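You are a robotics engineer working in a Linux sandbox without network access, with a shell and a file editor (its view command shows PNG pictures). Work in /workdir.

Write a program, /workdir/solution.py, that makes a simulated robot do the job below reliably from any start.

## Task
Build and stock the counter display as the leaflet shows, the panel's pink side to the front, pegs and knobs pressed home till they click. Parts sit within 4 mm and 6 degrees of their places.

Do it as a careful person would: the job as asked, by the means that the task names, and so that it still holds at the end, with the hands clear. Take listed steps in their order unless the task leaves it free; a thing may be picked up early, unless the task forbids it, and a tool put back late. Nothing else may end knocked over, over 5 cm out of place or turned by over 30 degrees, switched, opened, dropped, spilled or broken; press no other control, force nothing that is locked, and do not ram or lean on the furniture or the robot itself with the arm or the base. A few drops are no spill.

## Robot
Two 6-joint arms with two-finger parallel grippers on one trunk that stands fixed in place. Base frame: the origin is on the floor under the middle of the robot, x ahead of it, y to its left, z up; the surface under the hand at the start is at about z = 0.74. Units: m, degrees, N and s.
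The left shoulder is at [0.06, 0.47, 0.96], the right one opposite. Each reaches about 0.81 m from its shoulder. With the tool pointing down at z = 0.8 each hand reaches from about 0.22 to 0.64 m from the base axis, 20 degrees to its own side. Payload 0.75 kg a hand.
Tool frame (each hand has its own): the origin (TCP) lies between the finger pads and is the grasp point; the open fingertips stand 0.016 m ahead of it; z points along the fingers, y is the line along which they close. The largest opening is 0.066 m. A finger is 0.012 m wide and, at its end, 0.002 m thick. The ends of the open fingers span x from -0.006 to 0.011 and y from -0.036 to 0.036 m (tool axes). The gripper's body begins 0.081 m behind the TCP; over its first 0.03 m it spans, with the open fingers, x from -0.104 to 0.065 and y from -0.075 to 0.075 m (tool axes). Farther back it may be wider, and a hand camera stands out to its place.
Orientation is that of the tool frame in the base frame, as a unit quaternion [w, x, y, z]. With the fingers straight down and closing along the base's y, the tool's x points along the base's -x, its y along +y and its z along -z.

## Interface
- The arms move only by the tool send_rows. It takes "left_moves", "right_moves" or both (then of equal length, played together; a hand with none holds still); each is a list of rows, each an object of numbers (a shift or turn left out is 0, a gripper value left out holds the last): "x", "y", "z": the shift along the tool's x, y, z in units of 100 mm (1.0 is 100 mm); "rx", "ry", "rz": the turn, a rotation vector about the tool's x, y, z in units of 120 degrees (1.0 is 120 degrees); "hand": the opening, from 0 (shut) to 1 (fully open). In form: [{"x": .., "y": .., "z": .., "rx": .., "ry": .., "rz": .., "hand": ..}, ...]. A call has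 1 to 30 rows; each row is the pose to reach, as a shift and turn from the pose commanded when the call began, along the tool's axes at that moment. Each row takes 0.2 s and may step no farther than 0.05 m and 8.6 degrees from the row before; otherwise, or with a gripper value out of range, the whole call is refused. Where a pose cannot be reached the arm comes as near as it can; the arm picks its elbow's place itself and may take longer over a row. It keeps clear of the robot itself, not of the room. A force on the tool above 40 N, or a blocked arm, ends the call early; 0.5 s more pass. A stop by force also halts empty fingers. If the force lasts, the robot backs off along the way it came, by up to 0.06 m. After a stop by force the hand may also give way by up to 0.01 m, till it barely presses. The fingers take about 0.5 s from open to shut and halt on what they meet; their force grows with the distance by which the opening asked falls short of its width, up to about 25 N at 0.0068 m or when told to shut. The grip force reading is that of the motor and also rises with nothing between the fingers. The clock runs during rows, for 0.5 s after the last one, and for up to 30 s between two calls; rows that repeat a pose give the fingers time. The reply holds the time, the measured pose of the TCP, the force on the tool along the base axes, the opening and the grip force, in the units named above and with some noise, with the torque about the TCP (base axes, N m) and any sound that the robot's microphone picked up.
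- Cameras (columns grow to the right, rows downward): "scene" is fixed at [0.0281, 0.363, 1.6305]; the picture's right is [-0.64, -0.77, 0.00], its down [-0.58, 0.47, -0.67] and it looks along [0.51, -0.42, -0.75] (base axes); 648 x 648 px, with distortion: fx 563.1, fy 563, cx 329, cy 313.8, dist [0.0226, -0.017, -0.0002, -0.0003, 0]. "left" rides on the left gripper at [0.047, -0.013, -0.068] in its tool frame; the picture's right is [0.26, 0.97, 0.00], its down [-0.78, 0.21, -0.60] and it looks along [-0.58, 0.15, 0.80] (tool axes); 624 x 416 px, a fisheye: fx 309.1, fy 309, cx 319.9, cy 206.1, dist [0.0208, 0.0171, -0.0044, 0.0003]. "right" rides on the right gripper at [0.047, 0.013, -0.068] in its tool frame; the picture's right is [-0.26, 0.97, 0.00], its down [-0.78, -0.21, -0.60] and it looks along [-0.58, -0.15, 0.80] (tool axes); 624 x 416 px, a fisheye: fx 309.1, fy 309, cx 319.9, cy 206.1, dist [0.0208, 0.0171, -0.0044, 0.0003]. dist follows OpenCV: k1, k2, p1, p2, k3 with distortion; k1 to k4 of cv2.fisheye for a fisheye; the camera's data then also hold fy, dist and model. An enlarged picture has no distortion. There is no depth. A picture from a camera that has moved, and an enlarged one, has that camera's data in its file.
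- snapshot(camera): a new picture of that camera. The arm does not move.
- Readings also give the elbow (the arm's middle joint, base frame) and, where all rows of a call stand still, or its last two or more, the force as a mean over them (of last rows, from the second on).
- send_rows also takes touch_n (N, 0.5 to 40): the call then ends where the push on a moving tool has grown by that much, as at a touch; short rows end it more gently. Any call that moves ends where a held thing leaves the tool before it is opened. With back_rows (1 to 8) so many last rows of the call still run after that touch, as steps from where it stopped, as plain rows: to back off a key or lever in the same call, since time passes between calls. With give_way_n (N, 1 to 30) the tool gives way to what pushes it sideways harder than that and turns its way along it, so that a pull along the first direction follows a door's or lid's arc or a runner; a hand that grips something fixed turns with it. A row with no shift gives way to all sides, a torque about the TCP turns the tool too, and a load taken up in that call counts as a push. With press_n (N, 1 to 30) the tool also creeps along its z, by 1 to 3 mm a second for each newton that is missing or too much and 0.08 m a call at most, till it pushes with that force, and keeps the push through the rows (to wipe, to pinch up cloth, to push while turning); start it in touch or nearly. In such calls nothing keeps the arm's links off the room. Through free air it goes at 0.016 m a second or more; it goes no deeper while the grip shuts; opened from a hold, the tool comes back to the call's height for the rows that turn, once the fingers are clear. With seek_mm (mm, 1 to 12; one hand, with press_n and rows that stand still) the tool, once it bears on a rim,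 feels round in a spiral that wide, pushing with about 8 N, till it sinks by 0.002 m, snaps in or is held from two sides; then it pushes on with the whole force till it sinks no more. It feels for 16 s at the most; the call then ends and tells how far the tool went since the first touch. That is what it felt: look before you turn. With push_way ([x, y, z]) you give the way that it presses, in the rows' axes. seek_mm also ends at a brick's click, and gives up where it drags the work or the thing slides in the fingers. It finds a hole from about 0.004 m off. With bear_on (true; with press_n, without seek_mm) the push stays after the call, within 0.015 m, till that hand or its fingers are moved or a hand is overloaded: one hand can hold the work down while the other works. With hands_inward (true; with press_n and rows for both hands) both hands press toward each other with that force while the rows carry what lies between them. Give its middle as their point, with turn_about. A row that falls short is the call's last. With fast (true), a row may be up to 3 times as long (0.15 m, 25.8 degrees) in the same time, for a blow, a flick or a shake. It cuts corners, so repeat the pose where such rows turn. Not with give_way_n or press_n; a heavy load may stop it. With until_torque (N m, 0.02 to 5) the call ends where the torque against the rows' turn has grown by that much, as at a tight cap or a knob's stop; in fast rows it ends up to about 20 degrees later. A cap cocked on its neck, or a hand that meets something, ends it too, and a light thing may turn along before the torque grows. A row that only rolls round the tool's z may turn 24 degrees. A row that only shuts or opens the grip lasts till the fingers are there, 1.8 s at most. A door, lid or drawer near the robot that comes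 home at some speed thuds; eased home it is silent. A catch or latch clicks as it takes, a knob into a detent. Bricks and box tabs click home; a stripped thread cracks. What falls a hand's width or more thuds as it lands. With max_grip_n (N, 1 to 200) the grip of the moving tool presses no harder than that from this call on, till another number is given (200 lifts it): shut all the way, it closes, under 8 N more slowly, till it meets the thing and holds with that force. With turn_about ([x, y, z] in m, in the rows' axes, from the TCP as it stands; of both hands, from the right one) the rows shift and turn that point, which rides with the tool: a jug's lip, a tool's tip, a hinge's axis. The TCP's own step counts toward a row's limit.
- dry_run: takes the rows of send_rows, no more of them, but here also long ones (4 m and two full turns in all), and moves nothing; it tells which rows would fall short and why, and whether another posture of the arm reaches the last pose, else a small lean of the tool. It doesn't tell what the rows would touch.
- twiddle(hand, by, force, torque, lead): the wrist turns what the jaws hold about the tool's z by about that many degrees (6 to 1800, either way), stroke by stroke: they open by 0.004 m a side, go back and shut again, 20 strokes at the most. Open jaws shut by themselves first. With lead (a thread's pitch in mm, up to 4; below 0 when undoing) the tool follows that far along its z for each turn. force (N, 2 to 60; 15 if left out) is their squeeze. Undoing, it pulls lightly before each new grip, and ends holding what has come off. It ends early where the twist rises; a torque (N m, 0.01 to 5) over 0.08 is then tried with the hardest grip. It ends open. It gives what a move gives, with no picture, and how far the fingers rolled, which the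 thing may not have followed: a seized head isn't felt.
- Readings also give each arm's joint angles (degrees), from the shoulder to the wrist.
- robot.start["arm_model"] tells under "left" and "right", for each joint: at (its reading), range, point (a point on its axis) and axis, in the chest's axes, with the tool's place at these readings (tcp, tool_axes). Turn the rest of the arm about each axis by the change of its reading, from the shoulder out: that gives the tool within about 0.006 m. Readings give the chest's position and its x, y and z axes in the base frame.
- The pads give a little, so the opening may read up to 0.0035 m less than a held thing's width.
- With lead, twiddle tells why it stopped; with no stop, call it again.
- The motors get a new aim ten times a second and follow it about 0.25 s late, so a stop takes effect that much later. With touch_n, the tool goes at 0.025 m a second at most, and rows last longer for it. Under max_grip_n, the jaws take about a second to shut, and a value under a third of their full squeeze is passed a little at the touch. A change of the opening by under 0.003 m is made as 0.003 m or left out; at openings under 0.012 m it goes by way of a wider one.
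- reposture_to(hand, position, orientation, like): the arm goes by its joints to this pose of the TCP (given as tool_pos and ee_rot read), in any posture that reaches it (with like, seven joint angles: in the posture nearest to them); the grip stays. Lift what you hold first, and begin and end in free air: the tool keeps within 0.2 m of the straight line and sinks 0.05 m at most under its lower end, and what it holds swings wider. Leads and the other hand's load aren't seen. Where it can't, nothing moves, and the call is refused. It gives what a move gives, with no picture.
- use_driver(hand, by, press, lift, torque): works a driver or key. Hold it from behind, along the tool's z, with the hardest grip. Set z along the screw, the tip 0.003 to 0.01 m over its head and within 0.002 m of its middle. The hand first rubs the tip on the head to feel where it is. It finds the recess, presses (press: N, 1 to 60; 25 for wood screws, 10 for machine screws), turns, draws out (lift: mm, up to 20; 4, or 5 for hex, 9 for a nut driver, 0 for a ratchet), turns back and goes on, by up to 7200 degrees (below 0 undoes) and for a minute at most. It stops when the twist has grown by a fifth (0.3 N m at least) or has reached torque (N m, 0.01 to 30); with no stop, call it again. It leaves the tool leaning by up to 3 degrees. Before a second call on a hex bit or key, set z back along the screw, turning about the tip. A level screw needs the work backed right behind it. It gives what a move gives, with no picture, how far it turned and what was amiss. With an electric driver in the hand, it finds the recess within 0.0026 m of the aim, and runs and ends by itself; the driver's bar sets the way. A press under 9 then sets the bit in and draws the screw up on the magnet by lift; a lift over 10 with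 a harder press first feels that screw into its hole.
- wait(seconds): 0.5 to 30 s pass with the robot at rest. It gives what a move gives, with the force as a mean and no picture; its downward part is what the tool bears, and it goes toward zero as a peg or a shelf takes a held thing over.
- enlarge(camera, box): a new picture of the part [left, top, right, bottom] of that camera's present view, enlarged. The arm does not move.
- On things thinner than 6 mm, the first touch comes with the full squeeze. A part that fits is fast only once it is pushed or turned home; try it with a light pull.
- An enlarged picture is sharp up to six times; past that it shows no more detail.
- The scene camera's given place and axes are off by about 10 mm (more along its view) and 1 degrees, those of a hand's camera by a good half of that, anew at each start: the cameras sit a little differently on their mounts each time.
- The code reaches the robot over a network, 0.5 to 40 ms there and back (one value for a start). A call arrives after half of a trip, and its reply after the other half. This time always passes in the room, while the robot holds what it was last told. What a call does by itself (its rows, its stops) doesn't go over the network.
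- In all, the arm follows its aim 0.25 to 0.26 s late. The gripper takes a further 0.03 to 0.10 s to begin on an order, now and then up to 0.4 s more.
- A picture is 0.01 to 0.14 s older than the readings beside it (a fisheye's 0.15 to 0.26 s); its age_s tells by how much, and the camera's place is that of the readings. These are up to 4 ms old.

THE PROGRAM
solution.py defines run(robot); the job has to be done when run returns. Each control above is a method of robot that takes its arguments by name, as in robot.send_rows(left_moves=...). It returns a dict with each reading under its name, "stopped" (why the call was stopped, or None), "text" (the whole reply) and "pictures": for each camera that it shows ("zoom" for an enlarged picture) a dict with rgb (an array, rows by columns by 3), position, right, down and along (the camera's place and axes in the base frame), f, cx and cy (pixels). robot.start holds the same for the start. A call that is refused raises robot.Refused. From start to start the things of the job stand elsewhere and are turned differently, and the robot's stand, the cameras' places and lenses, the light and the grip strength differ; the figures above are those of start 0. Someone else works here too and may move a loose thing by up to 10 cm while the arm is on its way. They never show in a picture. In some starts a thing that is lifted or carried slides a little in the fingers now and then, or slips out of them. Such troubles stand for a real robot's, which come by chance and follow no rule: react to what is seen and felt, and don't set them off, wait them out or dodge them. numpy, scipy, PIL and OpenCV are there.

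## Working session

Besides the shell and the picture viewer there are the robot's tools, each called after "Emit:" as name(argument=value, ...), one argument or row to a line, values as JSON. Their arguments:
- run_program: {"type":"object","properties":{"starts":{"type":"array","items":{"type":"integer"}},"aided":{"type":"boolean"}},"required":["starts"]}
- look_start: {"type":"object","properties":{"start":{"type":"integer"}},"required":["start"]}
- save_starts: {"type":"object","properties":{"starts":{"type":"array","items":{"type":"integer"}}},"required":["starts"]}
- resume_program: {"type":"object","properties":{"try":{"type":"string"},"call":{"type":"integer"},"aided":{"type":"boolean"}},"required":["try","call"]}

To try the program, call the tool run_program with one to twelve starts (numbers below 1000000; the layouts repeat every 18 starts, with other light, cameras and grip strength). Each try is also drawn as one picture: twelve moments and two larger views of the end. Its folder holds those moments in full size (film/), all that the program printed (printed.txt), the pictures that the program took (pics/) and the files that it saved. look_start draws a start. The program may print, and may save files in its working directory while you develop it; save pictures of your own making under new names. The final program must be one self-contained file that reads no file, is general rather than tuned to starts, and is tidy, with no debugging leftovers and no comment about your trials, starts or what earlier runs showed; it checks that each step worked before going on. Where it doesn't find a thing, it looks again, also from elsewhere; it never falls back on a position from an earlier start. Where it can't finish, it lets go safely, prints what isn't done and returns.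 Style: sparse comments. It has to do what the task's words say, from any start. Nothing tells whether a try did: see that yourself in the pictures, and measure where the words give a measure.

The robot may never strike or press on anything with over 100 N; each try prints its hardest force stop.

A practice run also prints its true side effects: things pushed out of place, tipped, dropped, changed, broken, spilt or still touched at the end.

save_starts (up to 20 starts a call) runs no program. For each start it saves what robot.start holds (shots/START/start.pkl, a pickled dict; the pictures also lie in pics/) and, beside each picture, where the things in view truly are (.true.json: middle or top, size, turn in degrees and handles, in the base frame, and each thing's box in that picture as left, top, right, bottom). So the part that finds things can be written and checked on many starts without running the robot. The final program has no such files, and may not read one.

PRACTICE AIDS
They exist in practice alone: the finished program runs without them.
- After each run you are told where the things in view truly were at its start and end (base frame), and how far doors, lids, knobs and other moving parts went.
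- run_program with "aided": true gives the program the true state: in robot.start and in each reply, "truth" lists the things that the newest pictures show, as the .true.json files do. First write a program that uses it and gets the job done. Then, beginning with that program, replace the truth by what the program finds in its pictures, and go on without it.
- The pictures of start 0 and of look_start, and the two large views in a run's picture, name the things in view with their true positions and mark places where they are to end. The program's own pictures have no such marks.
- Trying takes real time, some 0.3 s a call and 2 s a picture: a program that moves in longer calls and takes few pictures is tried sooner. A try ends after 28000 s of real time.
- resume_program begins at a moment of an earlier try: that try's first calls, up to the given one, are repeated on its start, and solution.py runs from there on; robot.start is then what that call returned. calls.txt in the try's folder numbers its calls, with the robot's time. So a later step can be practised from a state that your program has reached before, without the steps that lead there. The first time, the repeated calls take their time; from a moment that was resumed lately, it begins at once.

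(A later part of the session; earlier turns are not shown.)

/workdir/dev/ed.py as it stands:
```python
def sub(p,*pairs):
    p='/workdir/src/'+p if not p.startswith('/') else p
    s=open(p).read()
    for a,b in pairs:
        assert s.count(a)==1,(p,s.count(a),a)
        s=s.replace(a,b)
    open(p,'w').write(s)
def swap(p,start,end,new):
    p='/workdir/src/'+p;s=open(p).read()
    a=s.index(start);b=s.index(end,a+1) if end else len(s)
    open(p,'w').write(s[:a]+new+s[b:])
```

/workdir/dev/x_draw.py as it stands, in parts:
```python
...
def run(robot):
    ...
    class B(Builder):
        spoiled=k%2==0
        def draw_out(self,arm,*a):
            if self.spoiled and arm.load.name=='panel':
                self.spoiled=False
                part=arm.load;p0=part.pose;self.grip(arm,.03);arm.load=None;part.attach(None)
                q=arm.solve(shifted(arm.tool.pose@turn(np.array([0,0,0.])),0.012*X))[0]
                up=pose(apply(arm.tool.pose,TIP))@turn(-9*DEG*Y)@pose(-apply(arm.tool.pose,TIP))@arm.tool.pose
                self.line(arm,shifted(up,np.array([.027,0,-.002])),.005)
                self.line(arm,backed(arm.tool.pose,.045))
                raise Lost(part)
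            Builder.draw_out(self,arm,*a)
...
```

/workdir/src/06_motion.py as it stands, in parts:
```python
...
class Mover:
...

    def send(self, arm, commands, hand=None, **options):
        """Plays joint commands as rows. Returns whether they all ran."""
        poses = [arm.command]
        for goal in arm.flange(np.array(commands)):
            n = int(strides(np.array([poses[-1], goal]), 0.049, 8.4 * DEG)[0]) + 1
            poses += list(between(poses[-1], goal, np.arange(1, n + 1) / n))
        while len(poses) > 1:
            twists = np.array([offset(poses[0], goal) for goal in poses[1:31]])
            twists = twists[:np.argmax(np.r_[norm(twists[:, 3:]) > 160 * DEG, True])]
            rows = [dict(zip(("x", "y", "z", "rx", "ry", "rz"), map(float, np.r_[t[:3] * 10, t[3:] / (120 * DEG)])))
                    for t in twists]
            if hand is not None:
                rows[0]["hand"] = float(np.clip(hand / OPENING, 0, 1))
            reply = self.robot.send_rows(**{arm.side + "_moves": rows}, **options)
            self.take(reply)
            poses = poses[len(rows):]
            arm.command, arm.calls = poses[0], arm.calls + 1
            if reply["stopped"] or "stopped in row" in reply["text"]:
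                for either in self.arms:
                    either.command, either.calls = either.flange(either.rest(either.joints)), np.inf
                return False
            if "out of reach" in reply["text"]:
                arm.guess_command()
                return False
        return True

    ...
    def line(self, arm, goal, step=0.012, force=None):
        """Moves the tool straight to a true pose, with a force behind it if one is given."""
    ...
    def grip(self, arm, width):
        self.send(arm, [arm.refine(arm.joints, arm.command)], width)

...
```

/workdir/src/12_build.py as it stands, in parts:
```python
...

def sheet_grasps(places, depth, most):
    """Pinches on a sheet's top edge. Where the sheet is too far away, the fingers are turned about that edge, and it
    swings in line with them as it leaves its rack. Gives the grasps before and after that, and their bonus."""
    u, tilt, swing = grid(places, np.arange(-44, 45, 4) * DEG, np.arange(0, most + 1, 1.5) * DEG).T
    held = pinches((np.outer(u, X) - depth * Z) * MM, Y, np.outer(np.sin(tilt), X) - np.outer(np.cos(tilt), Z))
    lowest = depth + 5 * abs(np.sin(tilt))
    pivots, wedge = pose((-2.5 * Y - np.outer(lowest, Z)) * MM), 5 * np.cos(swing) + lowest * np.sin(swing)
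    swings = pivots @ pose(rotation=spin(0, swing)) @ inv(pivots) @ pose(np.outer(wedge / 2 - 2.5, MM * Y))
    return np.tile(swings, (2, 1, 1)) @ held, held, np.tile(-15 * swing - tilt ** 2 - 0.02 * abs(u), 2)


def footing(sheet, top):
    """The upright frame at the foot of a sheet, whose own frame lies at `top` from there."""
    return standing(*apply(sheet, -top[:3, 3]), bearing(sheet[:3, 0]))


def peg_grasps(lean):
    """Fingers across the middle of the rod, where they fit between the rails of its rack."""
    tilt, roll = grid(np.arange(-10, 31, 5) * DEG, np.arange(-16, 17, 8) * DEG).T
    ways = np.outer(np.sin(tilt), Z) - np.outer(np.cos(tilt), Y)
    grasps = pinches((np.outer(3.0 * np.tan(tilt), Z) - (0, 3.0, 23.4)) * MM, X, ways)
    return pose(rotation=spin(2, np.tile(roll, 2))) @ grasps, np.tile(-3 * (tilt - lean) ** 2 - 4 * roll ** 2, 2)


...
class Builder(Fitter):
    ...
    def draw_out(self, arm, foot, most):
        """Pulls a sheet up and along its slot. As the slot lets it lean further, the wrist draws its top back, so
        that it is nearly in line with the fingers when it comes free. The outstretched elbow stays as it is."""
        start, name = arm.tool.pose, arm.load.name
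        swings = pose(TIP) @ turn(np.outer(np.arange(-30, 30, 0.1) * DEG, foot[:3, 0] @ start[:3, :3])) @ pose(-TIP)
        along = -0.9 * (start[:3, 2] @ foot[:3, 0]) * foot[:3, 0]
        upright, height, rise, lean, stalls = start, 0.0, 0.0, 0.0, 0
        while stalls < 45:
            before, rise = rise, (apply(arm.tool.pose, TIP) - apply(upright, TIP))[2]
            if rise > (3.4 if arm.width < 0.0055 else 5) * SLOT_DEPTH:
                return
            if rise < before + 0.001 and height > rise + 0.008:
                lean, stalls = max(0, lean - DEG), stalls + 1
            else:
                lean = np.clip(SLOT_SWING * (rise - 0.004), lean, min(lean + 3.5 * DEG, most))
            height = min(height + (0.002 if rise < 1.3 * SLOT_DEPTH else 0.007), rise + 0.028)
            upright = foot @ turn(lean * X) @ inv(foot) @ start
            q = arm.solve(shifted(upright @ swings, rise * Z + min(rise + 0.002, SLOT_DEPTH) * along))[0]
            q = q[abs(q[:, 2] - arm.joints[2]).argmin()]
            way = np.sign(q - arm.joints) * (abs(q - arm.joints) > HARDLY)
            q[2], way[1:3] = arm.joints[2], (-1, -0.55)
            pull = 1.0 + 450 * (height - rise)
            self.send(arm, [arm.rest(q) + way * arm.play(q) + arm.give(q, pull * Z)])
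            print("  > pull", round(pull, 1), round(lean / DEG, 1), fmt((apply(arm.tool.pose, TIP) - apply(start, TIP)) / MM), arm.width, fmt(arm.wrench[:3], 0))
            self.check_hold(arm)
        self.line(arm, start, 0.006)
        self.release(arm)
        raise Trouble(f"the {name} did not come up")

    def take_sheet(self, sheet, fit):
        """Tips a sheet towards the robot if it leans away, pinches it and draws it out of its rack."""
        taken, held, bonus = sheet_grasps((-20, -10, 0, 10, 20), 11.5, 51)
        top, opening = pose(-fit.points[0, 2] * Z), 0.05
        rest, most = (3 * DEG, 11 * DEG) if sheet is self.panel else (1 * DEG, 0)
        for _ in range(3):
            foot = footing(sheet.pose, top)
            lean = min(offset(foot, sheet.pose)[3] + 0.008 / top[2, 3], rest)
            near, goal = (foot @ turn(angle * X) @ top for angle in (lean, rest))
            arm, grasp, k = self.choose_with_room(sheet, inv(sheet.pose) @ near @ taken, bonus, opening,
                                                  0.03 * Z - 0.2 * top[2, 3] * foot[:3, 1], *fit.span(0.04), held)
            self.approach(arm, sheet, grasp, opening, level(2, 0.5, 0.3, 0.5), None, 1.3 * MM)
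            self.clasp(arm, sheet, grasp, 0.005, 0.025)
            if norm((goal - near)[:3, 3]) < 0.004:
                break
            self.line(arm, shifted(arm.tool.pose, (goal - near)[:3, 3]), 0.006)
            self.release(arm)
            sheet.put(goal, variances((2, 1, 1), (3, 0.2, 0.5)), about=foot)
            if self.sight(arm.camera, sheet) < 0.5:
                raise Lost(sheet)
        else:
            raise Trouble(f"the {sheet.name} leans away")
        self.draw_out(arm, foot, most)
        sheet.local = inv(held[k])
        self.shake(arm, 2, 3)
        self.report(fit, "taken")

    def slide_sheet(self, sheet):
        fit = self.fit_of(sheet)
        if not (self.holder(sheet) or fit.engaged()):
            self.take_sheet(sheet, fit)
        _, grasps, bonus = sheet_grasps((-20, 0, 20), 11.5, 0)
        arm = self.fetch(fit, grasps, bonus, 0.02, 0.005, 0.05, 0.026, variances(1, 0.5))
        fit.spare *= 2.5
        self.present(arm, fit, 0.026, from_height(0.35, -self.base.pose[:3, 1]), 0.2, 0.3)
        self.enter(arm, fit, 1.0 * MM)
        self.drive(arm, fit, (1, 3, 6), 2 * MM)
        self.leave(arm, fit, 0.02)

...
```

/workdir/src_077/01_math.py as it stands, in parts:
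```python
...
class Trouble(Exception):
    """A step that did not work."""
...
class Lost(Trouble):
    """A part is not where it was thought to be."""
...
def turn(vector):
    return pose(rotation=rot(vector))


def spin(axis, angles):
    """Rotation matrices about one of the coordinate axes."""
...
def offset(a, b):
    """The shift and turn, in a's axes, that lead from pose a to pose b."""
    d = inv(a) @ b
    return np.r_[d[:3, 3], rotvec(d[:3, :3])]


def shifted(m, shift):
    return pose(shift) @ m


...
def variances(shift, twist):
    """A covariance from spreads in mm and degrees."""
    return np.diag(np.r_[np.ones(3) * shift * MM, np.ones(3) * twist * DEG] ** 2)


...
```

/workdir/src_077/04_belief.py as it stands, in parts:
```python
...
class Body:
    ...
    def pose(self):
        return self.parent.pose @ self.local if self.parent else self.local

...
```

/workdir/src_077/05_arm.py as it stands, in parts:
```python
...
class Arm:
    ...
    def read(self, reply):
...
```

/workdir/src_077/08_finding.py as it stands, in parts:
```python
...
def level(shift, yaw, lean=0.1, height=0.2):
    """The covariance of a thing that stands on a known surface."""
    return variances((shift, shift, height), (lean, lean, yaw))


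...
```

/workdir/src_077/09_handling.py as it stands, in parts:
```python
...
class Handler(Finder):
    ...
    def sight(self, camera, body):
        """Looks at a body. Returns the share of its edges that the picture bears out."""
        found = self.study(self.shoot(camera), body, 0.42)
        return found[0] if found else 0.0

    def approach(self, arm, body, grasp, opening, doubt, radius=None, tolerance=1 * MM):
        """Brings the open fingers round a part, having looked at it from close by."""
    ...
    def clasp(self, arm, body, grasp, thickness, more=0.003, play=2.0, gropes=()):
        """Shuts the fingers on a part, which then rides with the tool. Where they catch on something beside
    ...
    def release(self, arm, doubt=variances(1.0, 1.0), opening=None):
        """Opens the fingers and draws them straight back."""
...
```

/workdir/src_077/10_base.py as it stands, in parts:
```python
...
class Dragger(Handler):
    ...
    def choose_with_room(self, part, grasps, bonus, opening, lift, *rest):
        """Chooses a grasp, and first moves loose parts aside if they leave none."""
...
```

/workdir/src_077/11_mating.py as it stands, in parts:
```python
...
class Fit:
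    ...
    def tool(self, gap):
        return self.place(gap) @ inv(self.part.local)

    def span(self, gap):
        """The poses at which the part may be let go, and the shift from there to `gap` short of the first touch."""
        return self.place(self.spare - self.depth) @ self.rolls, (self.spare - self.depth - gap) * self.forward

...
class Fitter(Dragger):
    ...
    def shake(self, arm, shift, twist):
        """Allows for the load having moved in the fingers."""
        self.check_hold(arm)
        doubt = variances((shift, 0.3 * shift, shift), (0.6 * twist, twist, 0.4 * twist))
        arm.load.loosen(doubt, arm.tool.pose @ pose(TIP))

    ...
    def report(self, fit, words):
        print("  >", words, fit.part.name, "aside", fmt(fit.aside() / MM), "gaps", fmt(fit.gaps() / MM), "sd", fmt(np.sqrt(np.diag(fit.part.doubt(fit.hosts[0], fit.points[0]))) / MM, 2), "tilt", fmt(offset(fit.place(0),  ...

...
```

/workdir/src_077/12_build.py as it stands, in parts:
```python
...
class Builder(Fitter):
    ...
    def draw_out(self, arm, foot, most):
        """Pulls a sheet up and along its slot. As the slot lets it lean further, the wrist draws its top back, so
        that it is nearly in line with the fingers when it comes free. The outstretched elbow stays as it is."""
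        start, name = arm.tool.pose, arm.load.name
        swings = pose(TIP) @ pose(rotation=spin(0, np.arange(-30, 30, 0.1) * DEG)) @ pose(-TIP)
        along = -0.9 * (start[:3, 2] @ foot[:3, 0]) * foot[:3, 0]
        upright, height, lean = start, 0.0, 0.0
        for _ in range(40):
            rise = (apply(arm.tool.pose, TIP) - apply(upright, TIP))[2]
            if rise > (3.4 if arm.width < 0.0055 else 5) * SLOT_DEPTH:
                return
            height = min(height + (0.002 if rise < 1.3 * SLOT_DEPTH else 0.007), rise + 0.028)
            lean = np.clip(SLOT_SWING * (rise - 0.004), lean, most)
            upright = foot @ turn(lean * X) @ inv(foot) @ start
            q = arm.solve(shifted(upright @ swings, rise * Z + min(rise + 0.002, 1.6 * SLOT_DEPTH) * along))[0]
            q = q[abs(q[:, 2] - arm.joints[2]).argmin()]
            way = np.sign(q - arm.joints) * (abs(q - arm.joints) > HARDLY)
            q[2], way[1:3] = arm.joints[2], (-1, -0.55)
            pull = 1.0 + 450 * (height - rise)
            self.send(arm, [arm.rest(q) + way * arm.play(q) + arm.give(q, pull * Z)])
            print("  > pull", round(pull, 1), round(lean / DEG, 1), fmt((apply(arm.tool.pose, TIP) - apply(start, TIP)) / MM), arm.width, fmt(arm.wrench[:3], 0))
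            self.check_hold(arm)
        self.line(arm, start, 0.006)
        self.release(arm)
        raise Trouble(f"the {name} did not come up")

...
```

```bash
cd /workdir; cat src/09_handling.py; cat src/05_arm.py
```

```text
# ---------------------------------------------------------------- handling

TIP = np.array([0.0037, 0, 0.016])  # the middle between the fingertips, in the tool frame
STAND_OFF = 0.045


def pinches(points, closings, ways):
    """Tool poses with the fingertips at the points, closing along the given lines and pointing the given ways."""
    poses = frame(points, ways, closings)
    return np.concatenate([poses, poses @ turn(np.pi * Z)]) @ pose(-TIP)


def leaning(azimuths, tilts):
    return heading(azimuths) * np.sin(tilts)[:, None] - Z * np.cos(tilts)[:, None]


def backed(poses, distance):
    return poses @ pose(-distance * Z)


class Handler(Finder):
    """Takes parts up and sets them down."""

    def comfort(self, arm, stations):
        """Rates sets of tool poses by the arm's postures; -inf where it can't go through them."""
        q, slack = arm.solve(stations)
        smooth = abs(np.diff(q, axis=1)).max((1, 2), initial=0) < 1.2
        lowest = (stations[..., 2, :3] @ arm.palm[:, :3].T - arm.palm[:, 3]).min(-1) + stations[..., 2, 3]
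        stretched = np.maximum(75 * DEG - q[..., 2].min(1), 0)
        score = 2 * np.minimum(slack.min(1), 0.3) - 2 * stretched ** 2 - 10 * np.maximum(stretched - 42 * DEG, 0)
        return np.where((slack.min(1) > 0.02 - 0.015 * self.daring) & smooth & (lowest.min(1) > TABLE), score, -np.inf)

    def fitness(self, arm, stations, width, skip, bonus, most=150, alone=True):
        """Rates sets of tool poses by their comfort and room; -inf where any pose of a set is no good."""
        score = bonus + self.comfort(arm, stations)
        rated = np.full(len(score), -np.inf)
        order = np.argsort(-score)[:np.isfinite(score).sum()]
        for some in np.array_split(order, np.arange(most, len(order), most))[:8]:
            if len(some):
                q = arm.solve(stations[some])[0].reshape(-1, 6)
                room = self.clearance(arm, q, width, None, skip, alone).reshape(len(some), -1).min(1)
                room += self.daring * MM
                rated[some] = np.where(room > 0.0015, score[some] - 0.004 / np.clip(room, 1e-4, 0.02), -np.inf)
            if np.isfinite(rated).sum() > most / 3:
                break
        return rated

    def pick_stations(self, body, grasps, lift):
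        tools = body.pose @ grasps
        return np.stack([backed(tools, STAND_OFF), backed(tools, STAND_OFF / 2), tools, shifted(tools, lift)], -3)

    def place_stations(self, tools, hover):
        return np.stack([shifted(tools, hover), tools, backed(tools, STAND_OFF / 2), backed(tools, STAND_OFF)], -3)

    def choose(self, body, grasps, bonus, opening, lift, targets=None, hover=None, held=None, least=-np.inf):
        """The arm and grasp (with its number) that suit both where a part is and one of the poses it may be given."""
        best, held = (least, None, None, None), grasps if held is None else held
        picks = self.pick_stations(body, grasps, lift)
        for arm in (arm for arm in self.arms if not arm.load):
            score, hand = bonus, arm.hand_beads(opening)[::3]
            for poses, beads, room in ((held, arm.palm, 0.005), (backed(grasps, STAND_OFF), hand, 0.012)):
                gaps = body.shape.distance(apply(poses, beads[:, :3])) - beads[:, 3]
                score = np.where(gaps.min(1) > room, score, -np.inf)
            if targets is not None:
                fair = np.flatnonzero(np.isfinite(score + self.comfort(arm, picks)))
                stations = self.place_stations(targets[:, None] @ held[fair], hover)
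                swing = abs(arm.solve(stations[:, :, 0])[0] - arm.solve(picks[fair, -1])[0])[..., 3:].sum(-1)
                rated = self.fitness(arm, stations.reshape(-1, *stations.shape[2:]), opening, [body],
                                     (score[fair] - 0.06 * swing).ravel(), 400)
                score[fair] = rated.reshape(swing.shape).max(0)
            score = self.fitness(arm, picks, opening, [body], score)
            best = max(best, (score.max(), arm, grasps[score.argmax()], score.argmax()), key=lambda choice: choice[0])
        if best[1] is None:
            raise NoHold(body)
        print("GRASP", body.name, best[1].side, fmt(apply(best[2], TIP) / MM), "z", fmt(best[2][:3, 2], 2), "x", fmt(best[2][:3, 0], 2), round(best[0], 2))
        return best[1:]

    def make_way(self, arm, goal):
        """Parks the other arm if it stands near where this one is going."""
        other = self.other(arm)
        mine = arm.beads(np.linspace(arm.joints, arm.solve(goal)[0], 4)[1:])[0].reshape(-1, 3)
        if cdist(mine, other.beads(other.joints)[0]).min() < 0.14:
            self.park(other)

    def sight(self, camera, body):
        """Looks at a body. Returns the share of its edges that the picture bears out."""
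        found = self.study(self.shoot(camera), body, 0.42)
        return found[0] if found else 0.0

    def approach(self, arm, body, grasp, opening, doubt, radius=None, tolerance=1 * MM):
        """Brings the open fingers round a part, having looked at it from close by."""
        arm.opening, shares = opening, []

        def look(least):
            shot = self.shoot(arm.camera, radius and apply(body.pose @ grasp, TIP), radius)
            found = self.spot(shot, body, [least, doubt + variances(4, 0), doubt + variances(8, 0)], None, 0.42, 0.68)
            shares.append(found[0] if found else 0.0)
            if shares[-1] < 0.15 or len(shares) > 1 and max(shares) < 0.48:
                raise Lost(body)

        edge_on = body in self.cards and body.pose[2, 2] > 0.9
        self.make_way(arm, body.pose @ grasp)
        self.travel(arm, body.pose @ shifted(backed(grasp, STAND_OFF), -0.04 * Y * edge_on), hand=opening)
        look(doubt)
        if edge_on:
            self.line(arm, backed(body.pose @ grasp, STAND_OFF))
        self.line(arm, backed(body.pose @ grasp, 0.022))
        self.settle(arm, backed(body.pose @ grasp, 0.022), TIP, 1.5 * tolerance, 1.5 * DEG, 3, arm.tool.pose[:3, 2])
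        look(0.1 * doubt)
        self.line(arm, body.pose @ grasp, 0.008)
        if self.settle(arm, body.pose @ grasp, TIP, tolerance, 1.0 * DEG, 5) > 3 * tolerance:
            print("  > again", body.name, twist(offset(body.pose @ grasp @ pose(TIP), arm.tool.pose @ pose(TIP))), fmt(arm.joints / DEG, 0))
            self.line(arm, backed(body.pose @ grasp, 0.022))
            self.line(arm, body.pose @ grasp, 0.008)
            self.settle(arm, body.pose @ grasp, TIP, tolerance, 1.0 * DEG, 1)
        print("  > at", body.name, twist(offset(body.pose @ grasp @ pose(TIP), arm.tool.pose @ pose(TIP))), fmt(arm.joints / DEG, 0))

    def clasp(self, arm, body, grasp, thickness, more=0.003, play=2.0, gropes=()):
        """Shuts the fingers on a part, which then rides with the tool. Where they catch on something beside
        the part, they try again with each of the shifts in `gropes`."""
        for shift in (*gropes, None):
            self.send(arm, [arm.rest(arm.joints) + arm.give(arm.joints, -Z)], 0)
            if shift is None or arm.width < thickness + more:
                break
            print("  > grope", arm.width, shift)
            self.grip(arm, arm.opening)
            self.settle(arm, body.pose @ shifted(grasp, shift), TIP, 0.6 * MM, 1.0 * DEG, 5)
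        if not thickness - 0.0042 < arm.width < thickness + more or arm.width < 0.0004:
            self.release(arm)
            raise Trouble(f"the fingers missed the {body.name}")
        body.attach(arm.tool)
        body.local = shifted(body.local, -apply(body.local @ grasp, TIP)[1] * Y)
        body.loosen(variances(np.array([0.5, 0.3, 0.5]) * play, play), arm.tool.pose @ pose(TIP))
        arm.load, arm.held_width = body, min(arm.width, thickness)

    def release(self, arm, doubt=variances(1.0, 1.0), opening=None):
        """Opens the fingers and draws them straight back."""
        body, arm.load = arm.load, None
        if body:
            body.attach(None)
            body.loosen(doubt)
        self.grip(arm, opening or arm.opening)
        self.line(arm, backed(arm.tool.pose, STAND_OFF))

    def best_target(self, arm, targets, hover, bonus=0.0):
        """Of the poses that the load may be given, the one that suits the arm best."""
        stations = self.place_stations(targets @ inv(arm.load.local), hover)
        score = self.fitness(arm, stations, min(arm.opening, arm.width + 0.016), [arm.load], bonus)
        if np.isinf(score.max()):
            raise NoWay(f"no way to set the {arm.load.name} down")
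        return targets[score.argmax()]

    def lift(self, arm, way):
        """Draws the load straight out of its place. Rocks it where it sticks, and puts it back if that is no help."""
        start, name, along = arm.tool.pose, arm.load.name, unit(way)
        rocks = np.vstack([0 * Z] + [size * ring_of(along, 4)[[0, 2, 1, 3]] for size in (0.0015, 0.003, 0.004, 0.002)])
        stuck, gone = 0, 0.0
        while stuck < len(rocks):
            if gone < (0.03 if stuck else 0.012):
                pull = min(1 + 2 * stuck, 11) * along
                self.ease(arm, shifted(start, (gone + 0.007) * along + rocks[stuck]), 0.003, pull, 0)
            else:
                self.line(arm, shifted(start, way), 0.008)
            self.check_hold(arm)
            before, gone = gone, (arm.tool.pose - start)[:3, 3] @ along
            print("  > lift", stuck, fmt((arm.tool.pose - start)[:3, 3] / MM))
            if gone > norm(way) - 0.012:
                return
            stuck += gone < before + 0.0015
        self.line(arm, start, 0.006)
        self.release(arm, variances(2, 1))
        raise Trouble(f"the {name} did not come up")

    def set_down(self, arm, target):
        """Lowers the load to a pose on the table till it bears on it, and lets go."""
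        goal = target @ inv(arm.load.local)
        self.make_way(arm, goal)
        self.travel(arm, shifted(goal, 0.04 * Z))
        self.line(arm, shifted(goal, 0.011 * Z))
        self.check_hold(arm)
        for _ in range(7):
            height = arm.tool.position[2]
            self.ease(arm, shifted(goal, (height - 0.003 - goal[2, 3]) * Z), force=-1.5 * Z, learn=0)
            if arm.tool.position[2] > height - 0.001 and height < goal[2, 3] + 0.009:
                break
        arm.load.shape = BALL if arm.load in self.knobs else arm.load.shape
        self.release(arm, variances(2, 1 if arm.load in self.tubs else 5))

# ---------------------------------------------------------------- an arm

UPPER, FOREARM, HAND = np.array([0.05955, 0, 0.3]), 0.3, 0.2
LIMITS = np.array([[-170, -100, 12, -165, 10, -170], [170, 68, 170, 165, 122, 170]]) * DEG
SAG = np.array([0, 1.44, 0.7, 5, 3.2, 5]) * DEG
FRICTION = np.array([0.13, 0.47, 0.35, 0.15, 0.2, 0.18]) * DEG
LOAD_FRICTION = np.array([0, 0.66, 0.1, 0, 0, 0]) * DEG
STIFFNESS = np.array([200, 200, 400, 56, 88, 56])
WANDER = variances(0.5, 0.12)
OPENING = 0.066
FINGER = finger_beads()


def leeway(q):
    """How far joints are from their limits, and from folding the gripper against the forearm."""
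    folded = np.maximum(103 * DEG - q[..., 4], 100 * DEG - abs(q[..., 5]))
    return np.minimum(np.minimum(q - LIMITS[0], LIMITS[1] - q).min(-1), folded)


class Arm:
    """Kinematics and their errors. Joint angles are the motors' own unless they are called true."""

    def __init__(self, belief, side, start):
        self.belief, self.side, self.sign = belief, side, 1 if side == "left" else -1
        self.mirror = np.array([self.sign, 1, 1, self.sign, 1, self.sign])
        self.shoulder = np.add(start["arm_model"][side]["point"][1], start["chest position"])
        self.slot = belief.enrol(self, 15)
        self.errors = np.zeros(15)  # each joint's offset, its give under weight, and the shoulder's shift
        belief.reset(self.slot, np.diag(np.r_[np.array([0.9, 0.4, 0.4, 3, 1.5, 3, 0, 0.3, 0.5, 4, 4, 4]) * DEG,
                                              [5 * MM] * 3] ** 2))
        self.palm = palm_beads(self.sign)
        self.load, self.held_width, self.opening, self.way_out = None, 0.0, OPENING, None
        self.read(start)
        self.command = self.flange(self.joints)
        self.drift, self.stick = np.zeros(6), np.zeros(6)  # what is learnt of the joints' sag and friction
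        self.calls = np.inf  # since the commanded pose was last known for sure
        self.tool, self.camera = Body(belief, side + " tool"), Body(belief, side)
        self.tool.put(self.pose, WANDER, self)
        self.mount = inv(self.command) @ camera_pose(start["pictures"][side])
        self.camera.put(self.tool.pose @ self.mount, variances((4.5, 4.5, 9), 0.45), self.tool)

    def read(self, reply):
        w, x, y, z = reply[self.side + "_ee_rot"]
        reading = pose(reply[self.side + "_tool_pos"], Rotation.from_quat([x, y, z, w]).as_matrix())
        angles = np.delete(reply[self.side + "_joint angles"], 2) * DEG * self.mirror
        reading[:3, :3] = between(reading, self.flange(angles), [0.4])[0, :3, :3]
        self.joints = self.refine(angles, reading)
        self.width = reply[self.side + "_grip_width"]
        self.wrench = np.r_[reply[self.side + "_wrist_force"], reply[self.side + "_torque"]]

    def refine(self, joints, reading):
        """The joints near the given ones that lead to a pose that was read."""
        for _ in range(2):
            now = self.flange(joints)
            miss = np.r_[(reading - now)[:3, 3], rotvec(reading[:3, :3] @ now[:3, :3].T)]
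            slope = self.jacobian(joints)
            joints = joints + np.linalg.solve(slope.T @ slope + 1e-5 * np.eye(6), slope.T @ miss)
        return joints

    def chain(self, q):
        """The points and directions of the six axes, and the tool's pose."""
        r1 = spin(2, -q[..., 0])
        r2 = r1 @ spin(1, q[..., 1])
        r3 = r2 @ spin(1, q[..., 2])
        r5 = r3 @ spin(2, -q[..., 3]) @ spin(1, q[..., 4])
        elbow = self.shoulder + r2 @ UPPER
        wrist = elbow + FOREARM * r3[..., 2]
        shoulder = np.broadcast_to(self.shoulder, elbow.shape)
        points = np.stack([shoulder, shoulder, elbow, wrist, wrist, wrist], -2)
        axes = np.stack([-r1[..., 2], r1[..., 1], r1[..., 1], -r3[..., 2], r5[..., 1], -r5[..., 2]], -2)
        return points, axes, pose(wrist + HAND * r5[..., 2], r5 @ spin(2, -q[..., 5]))

    def flange(self, q):
        return self.chain(q)[2]

    def jacobian(self, q, point=None):
        points, axes, tool = self.chain(q)
        return np.vstack([np.cross(axes, (tool[:3, 3] if point is None else point) - points).T, axes.T])

    def weight(self, q):
        """The torque of the arm's own weight about each joint, in a measure of its own."""
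        points, axes, tool = self.chain(q)
        masses = (points[..., 2, :], 1.0, 2), (points[..., 3, :], 0.7, 5), (apply(tool, (-0.012, 0, -0.12)), 1.0, 6)
        return sum(mass * (np.arange(6) < n) * (axes * np.cross(at[..., None, :] - points, -Z)).sum(-1)
                   for at, mass, n in masses)

    def true(self, q):
        return q + self.errors[:6] + self.errors[6:12] * self.weight(q)

    @property
    def pose(self):
        return shifted(self.flange(self.true(self.joints)), self.errors[12:])

    def slope(self):
        rows = np.zeros((6, len(self.belief.cov)))
        turns = self.jacobian(self.true(self.joints), -self.errors[12:])
        rows[:, self.slot] = np.hstack([turns, turns * self.weight(self.joints), np.eye(6, 3)])
        return rows

    def correct(self, step):
        self.errors = self.errors + step

    def wander(self, since):
        """Lets the part of the tool's error that no joint explains change with the way gone."""
        keep = np.exp(-abs(self.joints - since).sum() / 1.2)
        self.belief.rewrite(self.tool.slot, keep * np.eye(len(self.belief.cov))[self.tool.slot])
        self.tool.local = nudge(keep * offset(np.eye(4), self.tool.local))
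        self.tool.loosen((1 - keep ** 2) * WANDER)

    def tool_at(self, q):
        return shifted(self.flange(self.true(q)), self.errors[12:]) @ self.tool.local

    def solve(self, goal):
        """The joints that bring the tool to its true poses, and the slack (reachable if positive)."""
        goal = goal @ inv(self.tool.local)
        way = goal[..., :3, 3] - HAND * goal[..., :3, 2] - self.shoulder - self.errors[12:]
        upper, crank, span = norm(UPPER), np.arctan2(UPPER[0], UPPER[2]), norm(way)
        bend = np.arccos(np.clip((span ** 2 - upper ** 2 - FOREARM ** 2) / (2 * upper * FOREARM), -1, 1))
        q1, q3 = -bearing(way), bend + crank
        q2 = np.arctan2(norm(way[..., :2]), way[..., 2]) - crank \
            - np.arctan2(FOREARM * np.sin(bend), upper + FOREARM * np.cos(bend))
        r = spin(1, -q2 - q3) @ spin(2, q1) @ goal[..., :3, :3]
        true = np.stack([q1, q2, q3, -bearing(r[..., :2, 2]), np.arccos(np.clip(r[..., 2, 2], -1, 1)),
                         -np.arctan2(r[..., 2, 1], -r[..., 2, 0])], -1)
        q = 2 * true - self.true(true)
        return q, np.minimum(leeway(q), (upper + FOREARM - 0.002 - span) / 0.06)

    def play(self, q):
        return FRICTION + self.stick + LOAD_FRICTION * abs(self.weight(q))

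    def rest(self, q):
        """The command under which the joints stay at q without leaning on their friction."""
        return q - SAG * self.weight(q) + self.drift

    def give(self, q, force):
        """What the command has to add for the tool to push with a force, and a torque if one follows it."""
        return self.jacobian(q)[:len(force)].T @ force / STIFFNESS

    def guess_command(self):
        """Takes the commanded pose to be what the motors' torques tell."""
        self.command, self.calls = self.flange(self.rest(self.joints) - self.give(self.joints, self.wrench)), np.inf

    def hand_beads(self, width):
        finger = FINGER + [0, width / 2, 0, 0]
        return np.vstack([finger, finger * [1, -1, 1, 1], self.palm])

    def beads(self, q, width=None, load=None):
        """Centres and radii of spheres that fill the arm and, if given, spheres that ride on the tool."""
        points, _, tool = self.chain(self.true(q))
        hand = self.hand_beads(self.width if width is None else width)
        hand = hand if load is None else np.vstack([hand, load])
        shoulder, elbow, wrist = (points[..., k:k + 1, :] for k in (1, 2, 3))
        links = [shoulder + np.linspace(0, 1, 5)[:, None] * (elbow - shoulder),
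                 elbow + np.linspace(0.12, 0.9, 8)[:, None] * (wrist - elbow)]
        centres = np.concatenate(links + [apply(tool @ self.tool.local, hand[:, :3])], -2)
        return centres + self.errors[12:], np.r_[0.07, 0.06, 0.06, 0.065, 0.05, [0.038] * 8, hand[:, 3]]

    def load_beads(self):
        if self.load:
            return np.column_stack([apply(self.load.local, self.load.beads[:, :3]), self.load.beads[:, 3]])
```

```bash
cd /workdir; grep -n "def choose_with_room" -A22 src/*.py; grep -n "def fetch" -A32 src/11_mating.py; cat /tmp/pl.py; cat dev/ed.py
```

```text
src/10_base.py:199:    def choose_with_room(self, part, grasps, bonus, opening, lift, *rest):
src/10_base.py-200-        """Chooses a grasp, and first moves loose parts aside if they leave none."""
src/10_base.py-201-        with contextlib.suppress(NoHold):
src/10_base.py-202-            return self.choose(part, grasps, bonus, opening, lift, *rest)
src/10_base.py-203-        loose = [body for body in self.loose_parts() if body is not part]
src/10_base.py-204-        with hidden(loose):
src/10_base.py-205-            arm, grasp, _ = self.choose(part, grasps, bonus, opening, lift, *rest)
src/10_base.py-206-        centres, radii = arm.beads(arm.solve(self.pick_stations(part, grasp, lift))[0], opening)
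src/10_base.py-207-
src/10_base.py-208-        def swept(points):
src/10_base.py-209-            return np.min([cdist(points + 0.02 * Z, station) - radii for station in centres], (0, 2))
src/10_base.py-210-
src/10_base.py-211-        for body in loose:
src/10_base.py-212-            if swept(body.position[None] - 0.03 * Z)[0] < 0.035:
src/10_base.py-213-                self.set_aside(body, swept, self.choose)
src/10_base.py-214-        return self.choose(part, grasps, bonus, opening, lift, *rest)
src/10_base.py-215-
src/10_base.py-216-    def stroke(self, arm, grasp, wall, states):
src/10_base.py-217-        """Pinches a wall of the base and leads the base through the states, as long as it follows."""
src/10_base.py-218-        self.approach(arm, self.base, grasp, wall + 0.013, level(2, 1))
src/10_base.py-219-        self.clasp(arm, self.base, grasp, wall + 0.002)
src/10_base.py-220-        self.base.attach(None)
src/10_base.py-221-        arm.load, aimed = None, states[0]
110:    def fetch(self, fit, grasps, bonus, opening, thickness, lift, gap, doubt, radius=None, gropes=()):
111-        """Takes a part up in a way that suits its place, unless it is in a hand already."""
112-        part, arm = fit.part, self.holder(fit.part)
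113-        if not arm:
114-            lift = (fit.gaps().min() - gap) * fit.forward if fit.engaged() else lift * Z
115-            arm, grasp, _ = self.choose_with_room(part, grasps, bonus, opening, lift, *fit.span(gap))
116-            self.approach(arm, part, grasp, opening, doubt, radius)
117-            self.clasp(arm, part, grasp, thickness, gropes=gropes)
118-            self.lift(arm, lift)
119-        return arm
120-
121-    def shake(self, arm, shift, twist):
122-        """Allows for the load having moved in the fingers."""
123-        self.check_hold(arm)
124-        doubt = variances((shift, 0.3 * shift, shift), (0.6 * twist, twist, 0.4 * twist))
125-        arm.load.loosen(doubt, arm.tool.pose @ pose(TIP))
126-
127-    def find_in_hand(self, arm, shots):
128-        """Measures how the load sits in the fingers, in which it may have slid or swung. Returns the share
129-        and the number of the edge points that bear this out."""
130-        part, tool, before = arm.load, arm.tool.pose, self.belief.save()
131-        down = -Z + tool[2, 1] * tool[:3, 1]
132-        best, state = (0.0, 0.0), before
133-        changes = [(0, 0, 1.5, 2), (0, 0, 4, 10)] + [(slid, 0, 5, 6) for slid in (10, -10, 20, 30, 40, 50)]
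134-        changes += [(0, rolled, 2, 8) for rolled in (-44, -22, 22, 44) if part.kind == "knob"]
135-        for slid, rolled, shift, twist in changes:
136-            part.local = inv(tool) @ shifted(part.pose, slid * MM * down)
137-            part.local[:3, :3] = spin(1, rolled * DEG) @ part.local[:3, :3]
138-            if part.shape.distance(apply(inv(part.local), TIP[None] - 0.008 * Z))[0] < 0.012:
139-                self.shake(arm, shift, twist)
140-                good, share = self.review(part, shots, 0.45)
141-                if share > 0.5 and good * share > 1.04 * best[0] * best[1]:
142-                    best, state = (share, good), self.belief.save()
import glob,re,sys,numpy as np
rows=[]
for f in sorted(glob.glob('/workdir/runs/%s_start*/log.txt'%sys.argv[1])):
    L=open(f).read().splitlines();cur=None
    for i,l in enumerate(L):
        if l.startswith('GRASP panel') or l.startswith('GRASP header'):
            v=re.findall(r'\[([^]]*)\]',l);z=[float(x) for x in v[1].split()]
            cur=dict(f=f[14:26],k=l.split()[1],sw=np.degrees(np.arcsin(z[1])),tilt=np.degrees(np.arctan2(z[0],-z[2])),n=0,mx=0,g=0,w0=None,stops=0,x=[],out='?');rows.append(cur)
        elif cur and '> pull' in l:
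            p=l.split();cur['n']+=1;cur['mx']=max(cur['mx'],float(p[2]))
            v=re.findall(r'\[([^]]*)\]',l);d=[float(x) for x in v[0].split()]
            w=float(l.split(']')[1].split()[0]);cur['w0']=cur['w0'] or w;cur['w1']=w
            if d[2]<12: cur['x'].append(d[0])
            m=re.search(r' g([\d.]+)',L[i-1])
            if m: cur['g']=max(cur['g'],float(m.group(1)))
            cur['stops']+='stopped' in L[i-1]
        elif cur and '> taken' in l: cur['out']='ok';cur=None
        elif cur and l.startswith('the '): cur['out']=l[:32];cur=None
for k in ('header','panel'):
    for r in sorted([r for r in rows if r['k']==k and r['n']],key=lambda r:r['g']):
        print(r['f'],k[0],'g%4.1f sw%3.0f tilt%3.0f n%3d max%5.1f st%2d w %.1f %.1f x %.1f %.1f'%(r['g'],r['sw'],r['tilt'],r['n'],r['mx'],r['stops'],r['w0']*1e3,r['w1']*1e3,(r['x'] or [0])[0],(r['x'] or [0])[-1]),r['out'] if r['out']!='ok' else '')
def sub(p,*pairs):
    p='/workdir/src/'+p if not p.startswith('/') else p
    s=open(p).read()
    for a,b in pairs:
        assert s.count(a)==1,(p,s.count(a),a)
        s=s.replace(a,b)
    open(p,'w').write(s)
def swap(p,start,end,new):
    p='/workdir/src/'+p;s=open(p).read()
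    a=s.index(start);b=s.index(end,a+1) if end else len(s)
    open(p,'w').write(s[:a]+new+s[b:])
```

```bash
cd /workdir/dev; cat > /tmp/e.py <<'EOF'
from ed import *
old=open('/workdir/src_077/12_build.py').read()
a=old.index('def sheet_grasps');b=old.index('def peg_grasps')
swap('12_build.py','def sheet_grasps','def footing',old[a:b])
sub('12_build.py',
("swings = pose(TIP) @ turn(np.outer(np.arange(-30, 30, 0.1) * DEG, foot[:3, 0] @ start[:3, :3])) @ pose(-TIP)",
 "swings = pose(TIP) @ pose(rotation=spin(0, np.arange(-30, 30, 0.1) * DEG)) @ pose(-TIP)"))
swap('12_build.py','    def take_sheet','    def slide_sheet','''    def tip_back(self, sheet, foot, top):
        """Hooks a sheet that leans away by the nearer end of its top edge, and draws it towards the robot."""
        grasps, _, bonus = sheet_grasps((-110, 110), 16, 45)
        goal = foot @ turn(5 * DEG * X) @ top
        way = (goal - sheet.pose)[:3, 3] - 0.004 * foot[:3, 1]
        arm, grasp, _ = self.choose_with_room(sheet, grasps, bonus, 0.05, way)
        self.approach(arm, sheet, grasp, 0.05, level(2, 0.5, 0.3, 0.5), None, 2 * MM)
        self.grip(arm, 0.02)
        self.line(arm, shifted(arm.tool.pose, way), 0.006)
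        self.release(arm)
        sheet.put(goal, variances((2, 1, 1), (3, 0.2, 0.5)), about=foot)
        if self.sight(arm.camera, sheet) < 0.5:
            raise Lost(sheet)
        print("  > tipped", offset(footing(sheet.pose, top), sheet.pose)[3] / DEG)

    def take_sheet(self, sheet, fit):
        """Pinches a sheet so that it leans a little towards the robot, and draws it out of its rack."""
        taken, held, bonus = sheet_grasps((-20, -10, 0, 10, 20), 11.5, 45)
        top, opening = pose(-fit.points[0, 2] * Z), 0.05
        rest, most = (3 * DEG, 11 * DEG) if sheet is self.panel else (1 * DEG, 0)
        for _ in range(3):
            foot = footing(sheet.pose, top)
            near = foot @ turn(rest * X) @ top
            if (sheet.pose - near)[:3, 3] @ foot[:3, 1] < 0.008:
                break
            self.tip_back(sheet, foot, top)
        else:
            raise Trouble(f"the {sheet.name} leans away")
        arm, grasp, k = self.choose_with_room(sheet, inv(sheet.pose) @ near @ taken, bonus, opening,
                                              0.03 * Z - 0.2 * top[2, 3] * foot[:3, 1], *fit.span(0.04), held)
        self.approach(arm, sheet, grasp, opening, level(2, 0.5, 0.3, 0.5), None, 1.3 * MM)
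        self.clasp(arm, sheet, grasp, 0.005, 0.025)
        self.draw_out(arm, foot, most)
        sheet.local = inv(held[k])
        self.shake(arm, 2, 3)
        self.report(fit, "taken")

''')
sub('06_motion.py',("def send(self, arm, commands, hand=None, **options):","def send(self, arm, commands, hand=None):"),
 ('''{arm.side + "_moves": rows}, **options)''','''{arm.side + "_moves": rows})'''))
EOF
./py /tmp/e.py; grep -n "options\|max_grip" ../src/*.py lib.py log.py harness.py; sed -n 1,30p ../src/02_parts.py | grep -n "HEIGHT"; sed -i 's/spoiled=k%2==0/spoiled=True/' x_draw.py; cp x_draw.py ../solution.py; grep -h "lean\|taken\|GRASP header" ../runs/078_start104/log.txt | head; cat lib.py
```

```text
../src/06_motion.py:134:    def send(self, arm, commands, hand=None, **options):
../src/06_motion.py:147:            reply = self.robot.send_rows(**{arm.side + "_moves": rows}, **options)
../src/10_base.py:102:        options, tolls, torques = [], [], []
../src/10_base.py:115:                options.append((arm, grasp, wall))
../src/10_base.py:118:        if not options:
../src/10_base.py:122:        barred = np.column_stack([np.where(np.isinf(tolls), tolls, 0), np.full(len(options), np.inf, np.float32)])
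../src/10_base.py:144:                return strokes + [(*options[k], np.array(way[:max(1, len(way) - 1)] + [goal]))]
../src/10_base.py:145:            strokes.append((*options[k], np.array(way)))
lib.py:4:np.set_printoptions(precision=4,suppress=True,linewidth=170)
4:BASE_HEIGHT, SOCKET_U, SOCKET_V = 34.0, 142.0, 48.0
6:POST_HEIGHT, TENON_X, TENON_LENGTH = 185.0, 4.0, 26.0
7:PANEL_HEIGHT, HEADER_HEIGHT = 132.0, 50.0
10:STUB, PEG_LENGTH, TUB_HEIGHT = 7.5, 53.0, 42.0
16:    shape = Shape("white", 2.0).box((-165, 165), (-75, 75), (-BASE_HEIGHT, 0))
28:    foot = -POST_HEIGHT
import glob,pickle,sys,time,json
sys.path.insert(0,'/workdir')
for _f in sorted(glob.glob('/workdir/src/*.py')): exec(compile(open(_f).read(),_f,'exec'))
np.set_printoptions(precision=4,suppress=True,linewidth=170)
from mont import mont
def campose(p):
    u,_,v=np.linalg.svd(np.column_stack([p['right'],p['down'],p['along']]));return pose(p['position'],u@v)
def overlay(view,sights,sc=1):
    im=cv2.resize((np.clip(view.rgb,0,1)[...,::-1]*255).astype(np.uint8),None,fx=sc,fy=sc,interpolation=cv2.INTER_CUBIC)
    for s in sights:
        g=getattr(s,'good',np.ones(len(s.pixels)))
        for u,k in zip(s.pixels,g):
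            x,y=np.round((u+.5)*sc-.5).astype(int)
            if 0<=x<im.shape[1]-1 and 0<=y<im.shape[0]-1: im[y:y+1+(sc>1),x:x+1+(sc>1)]=(0,255,0) if k>.4 else (0,0,255)
    return im
def refine(builder,p0,sd,groups,iters=8,reach=(6,4,3,3,2,2,2,2),verbose=True):
    """groups: dict(place,spread,shots=[(view,pre,arg,hidden)]); builder(p,arg)->list of (shape,local pose)"""
    names=list(p0);p=np.array([p0[k] for k in names],float);pi=p.copy();n=len(p);sd=np.array([sd.get(k,sd['*']) for k in names])
    for g in groups: g.setdefault('tw',np.zeros(6))
    for it in range(iters):
        rc=reach[min(it,len(reach)-1)];cache={}
        def built(arg):
            if arg not in cache: cache[arg]=[builder(dict(zip(names,p+(1e-3*np.eye(n)[k] if k>=0 else 0))),arg) for k in range(-1,n)]
            return cache[arg]
        N=n+6*len(groups);H=np.zeros((N,N));b=np.zeros(N);H[:n,:n]=np.diag(1/sd**2);b[:n]=(pi-p)/sd**2;rs=[]
        for gi,g in enumerate(groups):
            sl=np.r_[np.arange(n),n+6*gi+np.arange(6)];Pi=np.linalg.inv(g['spread']);H[np.ix_(sl[n:],sl[n:])]+=Pi;b[sl[n:]]-=Pi@g['tw'];g['sights']=[];g['res']=[]
            for view,pre,arg,hidden in g['shots']:
                B=built(arg);ss=[]
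                for j,(sh,loc) in enumerate(B[0]):
                    place=pre@g['place']@nudge(g['tw'])@loc
                    def hid(pts):
                        h=hidden(pts)
                        for k,(s2,l2) in enumerate(B[0]):
                            if k!=j:
                                I=inv(pre@g['place']@nudge(g['tw'])@l2)
                                for so in s2.solids: h|=so.blocks(apply(I,pts),I[:3,3])
                        return h
                    s=Sight(view,sh,place,hid)
                    if len(s.pixels)<8: continue
                    f,c=s.measure(rc);eye=inv(place)[:3,3];base=s.marks[:,0];Jp=np.zeros((len(f),n))
                    for k in range(n):
                        s2,l2=B[k+1][j];m=s2.outline(eye)[0]
                        if len(m)!=len(sh.outline(eye)[0]): continue
                        d=(apply(inv(loc)@l2,m[s.index,0])-base)/1e-3
                        if abs(d).max()>.02: continue
                        Jp[:,k]=(s.across[:,:3]*d).sum(1)
                    A=np.column_stack([Jp,s.across@adjoint(inv(loc))])
                    _,gr,cn=np.unique(s.groups,return_inverse=True,return_counts=True)
                    w=c/(1+(f/(rc*.4))**2)**1.5/(.35**2*(1+cn[gr]/4))
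                    H[np.ix_(sl,sl)]+=A.T@(A*w[:,None]);b[sl]+=A.T@(w*f);s.good=np.minimum(2*c,1)*(abs(f)<1);ss.append(s);rs.append(f[c>.4]);g['res'].append(f[c>.4])
                g['sights'].append(ss)
        d=np.linalg.solve(H,b);p+=d[:n]
        for gi,g in enumerate(groups): g['tw']=g['tw']+d[n+6*gi:n+6*gi+6];g['H']=H[n+6*gi:n+6*gi+6,n+6*gi:n+6*gi+6]
        r=np.concatenate(rs)
        if verbose: print(it,'med|r| %.3f in1 %.2f'%(np.median(abs(r)),(abs(r)<1).mean()),len(r))
    C=np.linalg.inv(H)
    print(' '.join('%s=%.2f(%.2f)'%(k,v,np.sqrt(C[i,i])) for i,(k,v) in enumerate(zip(names,p))))
    return dict(zip(names,p))
nothing=lambda pts:np.zeros(len(pts),bool)
def qpose(r,side): q=r[side+'_ee_rot'];return pose(r[side+'_tool_pos'],Rotation.from_quat([q[1],q[2],q[3],q[0]]).as_matrix())
def gain_of(ps):
    c=[]
    for p in ps:
        v=View(p);g=np.stack(np.meshgrid(np.arange(.3,.7,.01),np.arange(-.5,.4,.01),[.74]),-1).reshape(-1,3)
        u=v.project(apply(inv(campose(p)),g));u=u[v.shows(u)].astype(int);k=v.rgb[u[:,1],u[:,0]];k=k[(k[:,1]>k[:,0]*1.05)&(k[:,1]>.2)];c.append(k/k[:,1:2])
    return TABLE_COLOUR/np.median(np.concatenate(c),0)
def rectify(view,place,us,vs,sc,step=10,gam=1,lab=1):
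    """place: plane frame in camera; picture of the plane (u right, v up), mm"""
    U,V=np.meshgrid(np.arange(us[0],us[1],1/sc),np.arange(vs[1],vs[0],-1/sc))
    px=view.project(apply(place,np.stack([U,V,0*U],-1)*MM)).astype(np.float32)
    im=(255*np.clip(cv2.remap(view.rgb,px[...,0],px[...,1],cv2.INTER_CUBIC),0,1)[...,::-1]**gam).astype(np.uint8).copy();g=im.copy()
    for u in range(-(-us[0]//step)*step,us[1],step):
        x=int((u-us[0])*sc);cv2.line(g,(x,0),(x,9999),(255,255,0) if u else (0,0,255),1)
        if u%(step*lab)==0: cv2.putText(im,str(u),(x+1,10),0,.35,(0,255,255));cv2.putText(g,str(u),(x+1,10),0,.35,(0,255,255))
    for v in range(-(-vs[0]//step)*step,vs[1],step):
        y=int((vs[1]-v)*sc);cv2.line(g,(0,y),(9999,y),(255,255,0) if v else (0,0,255),1)
        if v%(step*lab)==0: cv2.putText(im,str(v),(1,y-1),0,.35,(0,255,255));cv2.putText(g,str(v),(1,y-1),0,.35,(0,255,255))
    return cv2.addWeighted(im,.7,g,.3,0)bash: ./py: No such file or directory
```

```bash
cd /workdir/dev; python3 - <<'EOF'
s=open('/tmp/e.py').read()
s=s.replace('''    def tip_back(self, sheet, foot, top):''','''    def tip_back(self, sheet, top):''')
s=s.replace('''        goal = foot @ turn(5 * DEG * X) @ top
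        way = (goal - sheet.pose)[:3, 3] - 0.004 * foot[:3, 1]
        arm, grasp, _ = self.choose_with_room(sheet, grasps, bonus, 0.05, way)
''','''        arm, grasp, _ = self.choose_with_room(sheet, grasps, bonus, 0.05, -0.03 * sheet.pose[:3, 1])
''')
s=s.replace('''        self.grip(arm, 0.02)
        self.line(arm, shifted(arm.tool.pose, way), 0.006)
''','''        self.grip(arm, 0.02)
        foot = footing(sheet.pose, top)
        goal = foot @ turn(5 * DEG * X) @ top
        self.line(arm, shifted(arm.tool.pose, (goal - sheet.pose)[:3, 3] - 0.004 * foot[:3, 1]), 0.006)
''')
s=s.replace("self.tip_back(sheet, foot, top)","self.tip_back(sheet, top)").replace("foot[:3, 1] < 0.008","foot[:3, 1] < 0.006")
open('/tmp/e.py','w').write(s)
EOF
../py /tmp/e.py; grep -n "options" ../src/06*.py; grep -n "def tip_back" -A42 ../src/12_build.py; cp x_draw.py ../solution.py
```

```text
185:    def tip_back(self, sheet, top):
186-        """Hooks a sheet that leans away by the nearer end of its top edge, and draws it towards the robot."""
187-        grasps, _, bonus = sheet_grasps((-110, 110), 16, 45)
188-        arm, grasp, _ = self.choose_with_room(sheet, grasps, bonus, 0.05, -0.03 * sheet.pose[:3, 1])
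189-        self.approach(arm, sheet, grasp, 0.05, level(2, 0.5, 0.3, 0.5), None, 2 * MM)
190-        self.grip(arm, 0.02)
191-        foot = footing(sheet.pose, top)
192-        goal = foot @ turn(5 * DEG * X) @ top
193-        self.line(arm, shifted(arm.tool.pose, (goal - sheet.pose)[:3, 3] - 0.004 * foot[:3, 1]), 0.006)
194-        self.release(arm)
195-        sheet.put(goal, variances((2, 1, 1), (3, 0.2, 0.5)), about=foot)
196-        if self.sight(arm.camera, sheet) < 0.5:
197-            raise Lost(sheet)
198-        print("  > tipped", offset(footing(sheet.pose, top), sheet.pose)[3] / DEG)
199-
200-    def take_sheet(self, sheet, fit):
201-        """Pinches a sheet so that it leans a little towards the robot, and draws it out of its rack."""
202-        taken, held, bonus = sheet_grasps((-20, -10, 0, 10, 20), 11.5, 45)
203-        top, opening = pose(-fit.points[0, 2] * Z), 0.05
204-        rest, most = (3 * DEG, 11 * DEG) if sheet is self.panel else (1 * DEG, 0)
205-        for _ in range(3):
206-            foot = footing(sheet.pose, top)
207-            near = foot @ turn(rest * X) @ top
208-            if (sheet.pose - near)[:3, 3] @ foot[:3, 1] < 0.006:
209-                break
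210-            self.tip_back(sheet, top)
211-        else:
212-            raise Trouble(f"the {sheet.name} leans away")
213-        arm, grasp, k = self.choose_with_room(sheet, inv(sheet.pose) @ near @ taken, bonus, opening,
214-                                              0.03 * Z - 0.2 * top[2, 3] * foot[:3, 1], *fit.span(0.04), held)
215-        self.approach(arm, sheet, grasp, opening, level(2, 0.5, 0.3, 0.5), None, 1.3 * MM)
216-        self.clasp(arm, sheet, grasp, 0.005, 0.025)
217-        self.draw_out(arm, foot, most)
218-        sheet.local = inv(held[k])
219-        self.shake(arm, 2, 3)
220-        self.report(fit, "taken")
221-
222-    def slide_sheet(self, sheet):
223-        fit = self.fit_of(sheet)
224-        if not (self.holder(sheet) or fit.engaged()):
225-            self.take_sheet(sheet, fit)
226-        _, grasps, bonus = sheet_grasps((-20, 0, 20), 11.5, 0)
227-        arm = self.fetch(fit, grasps, bonus, 0.02, 0.005, 0.05, 0.026, variances(1, 0.5))
```

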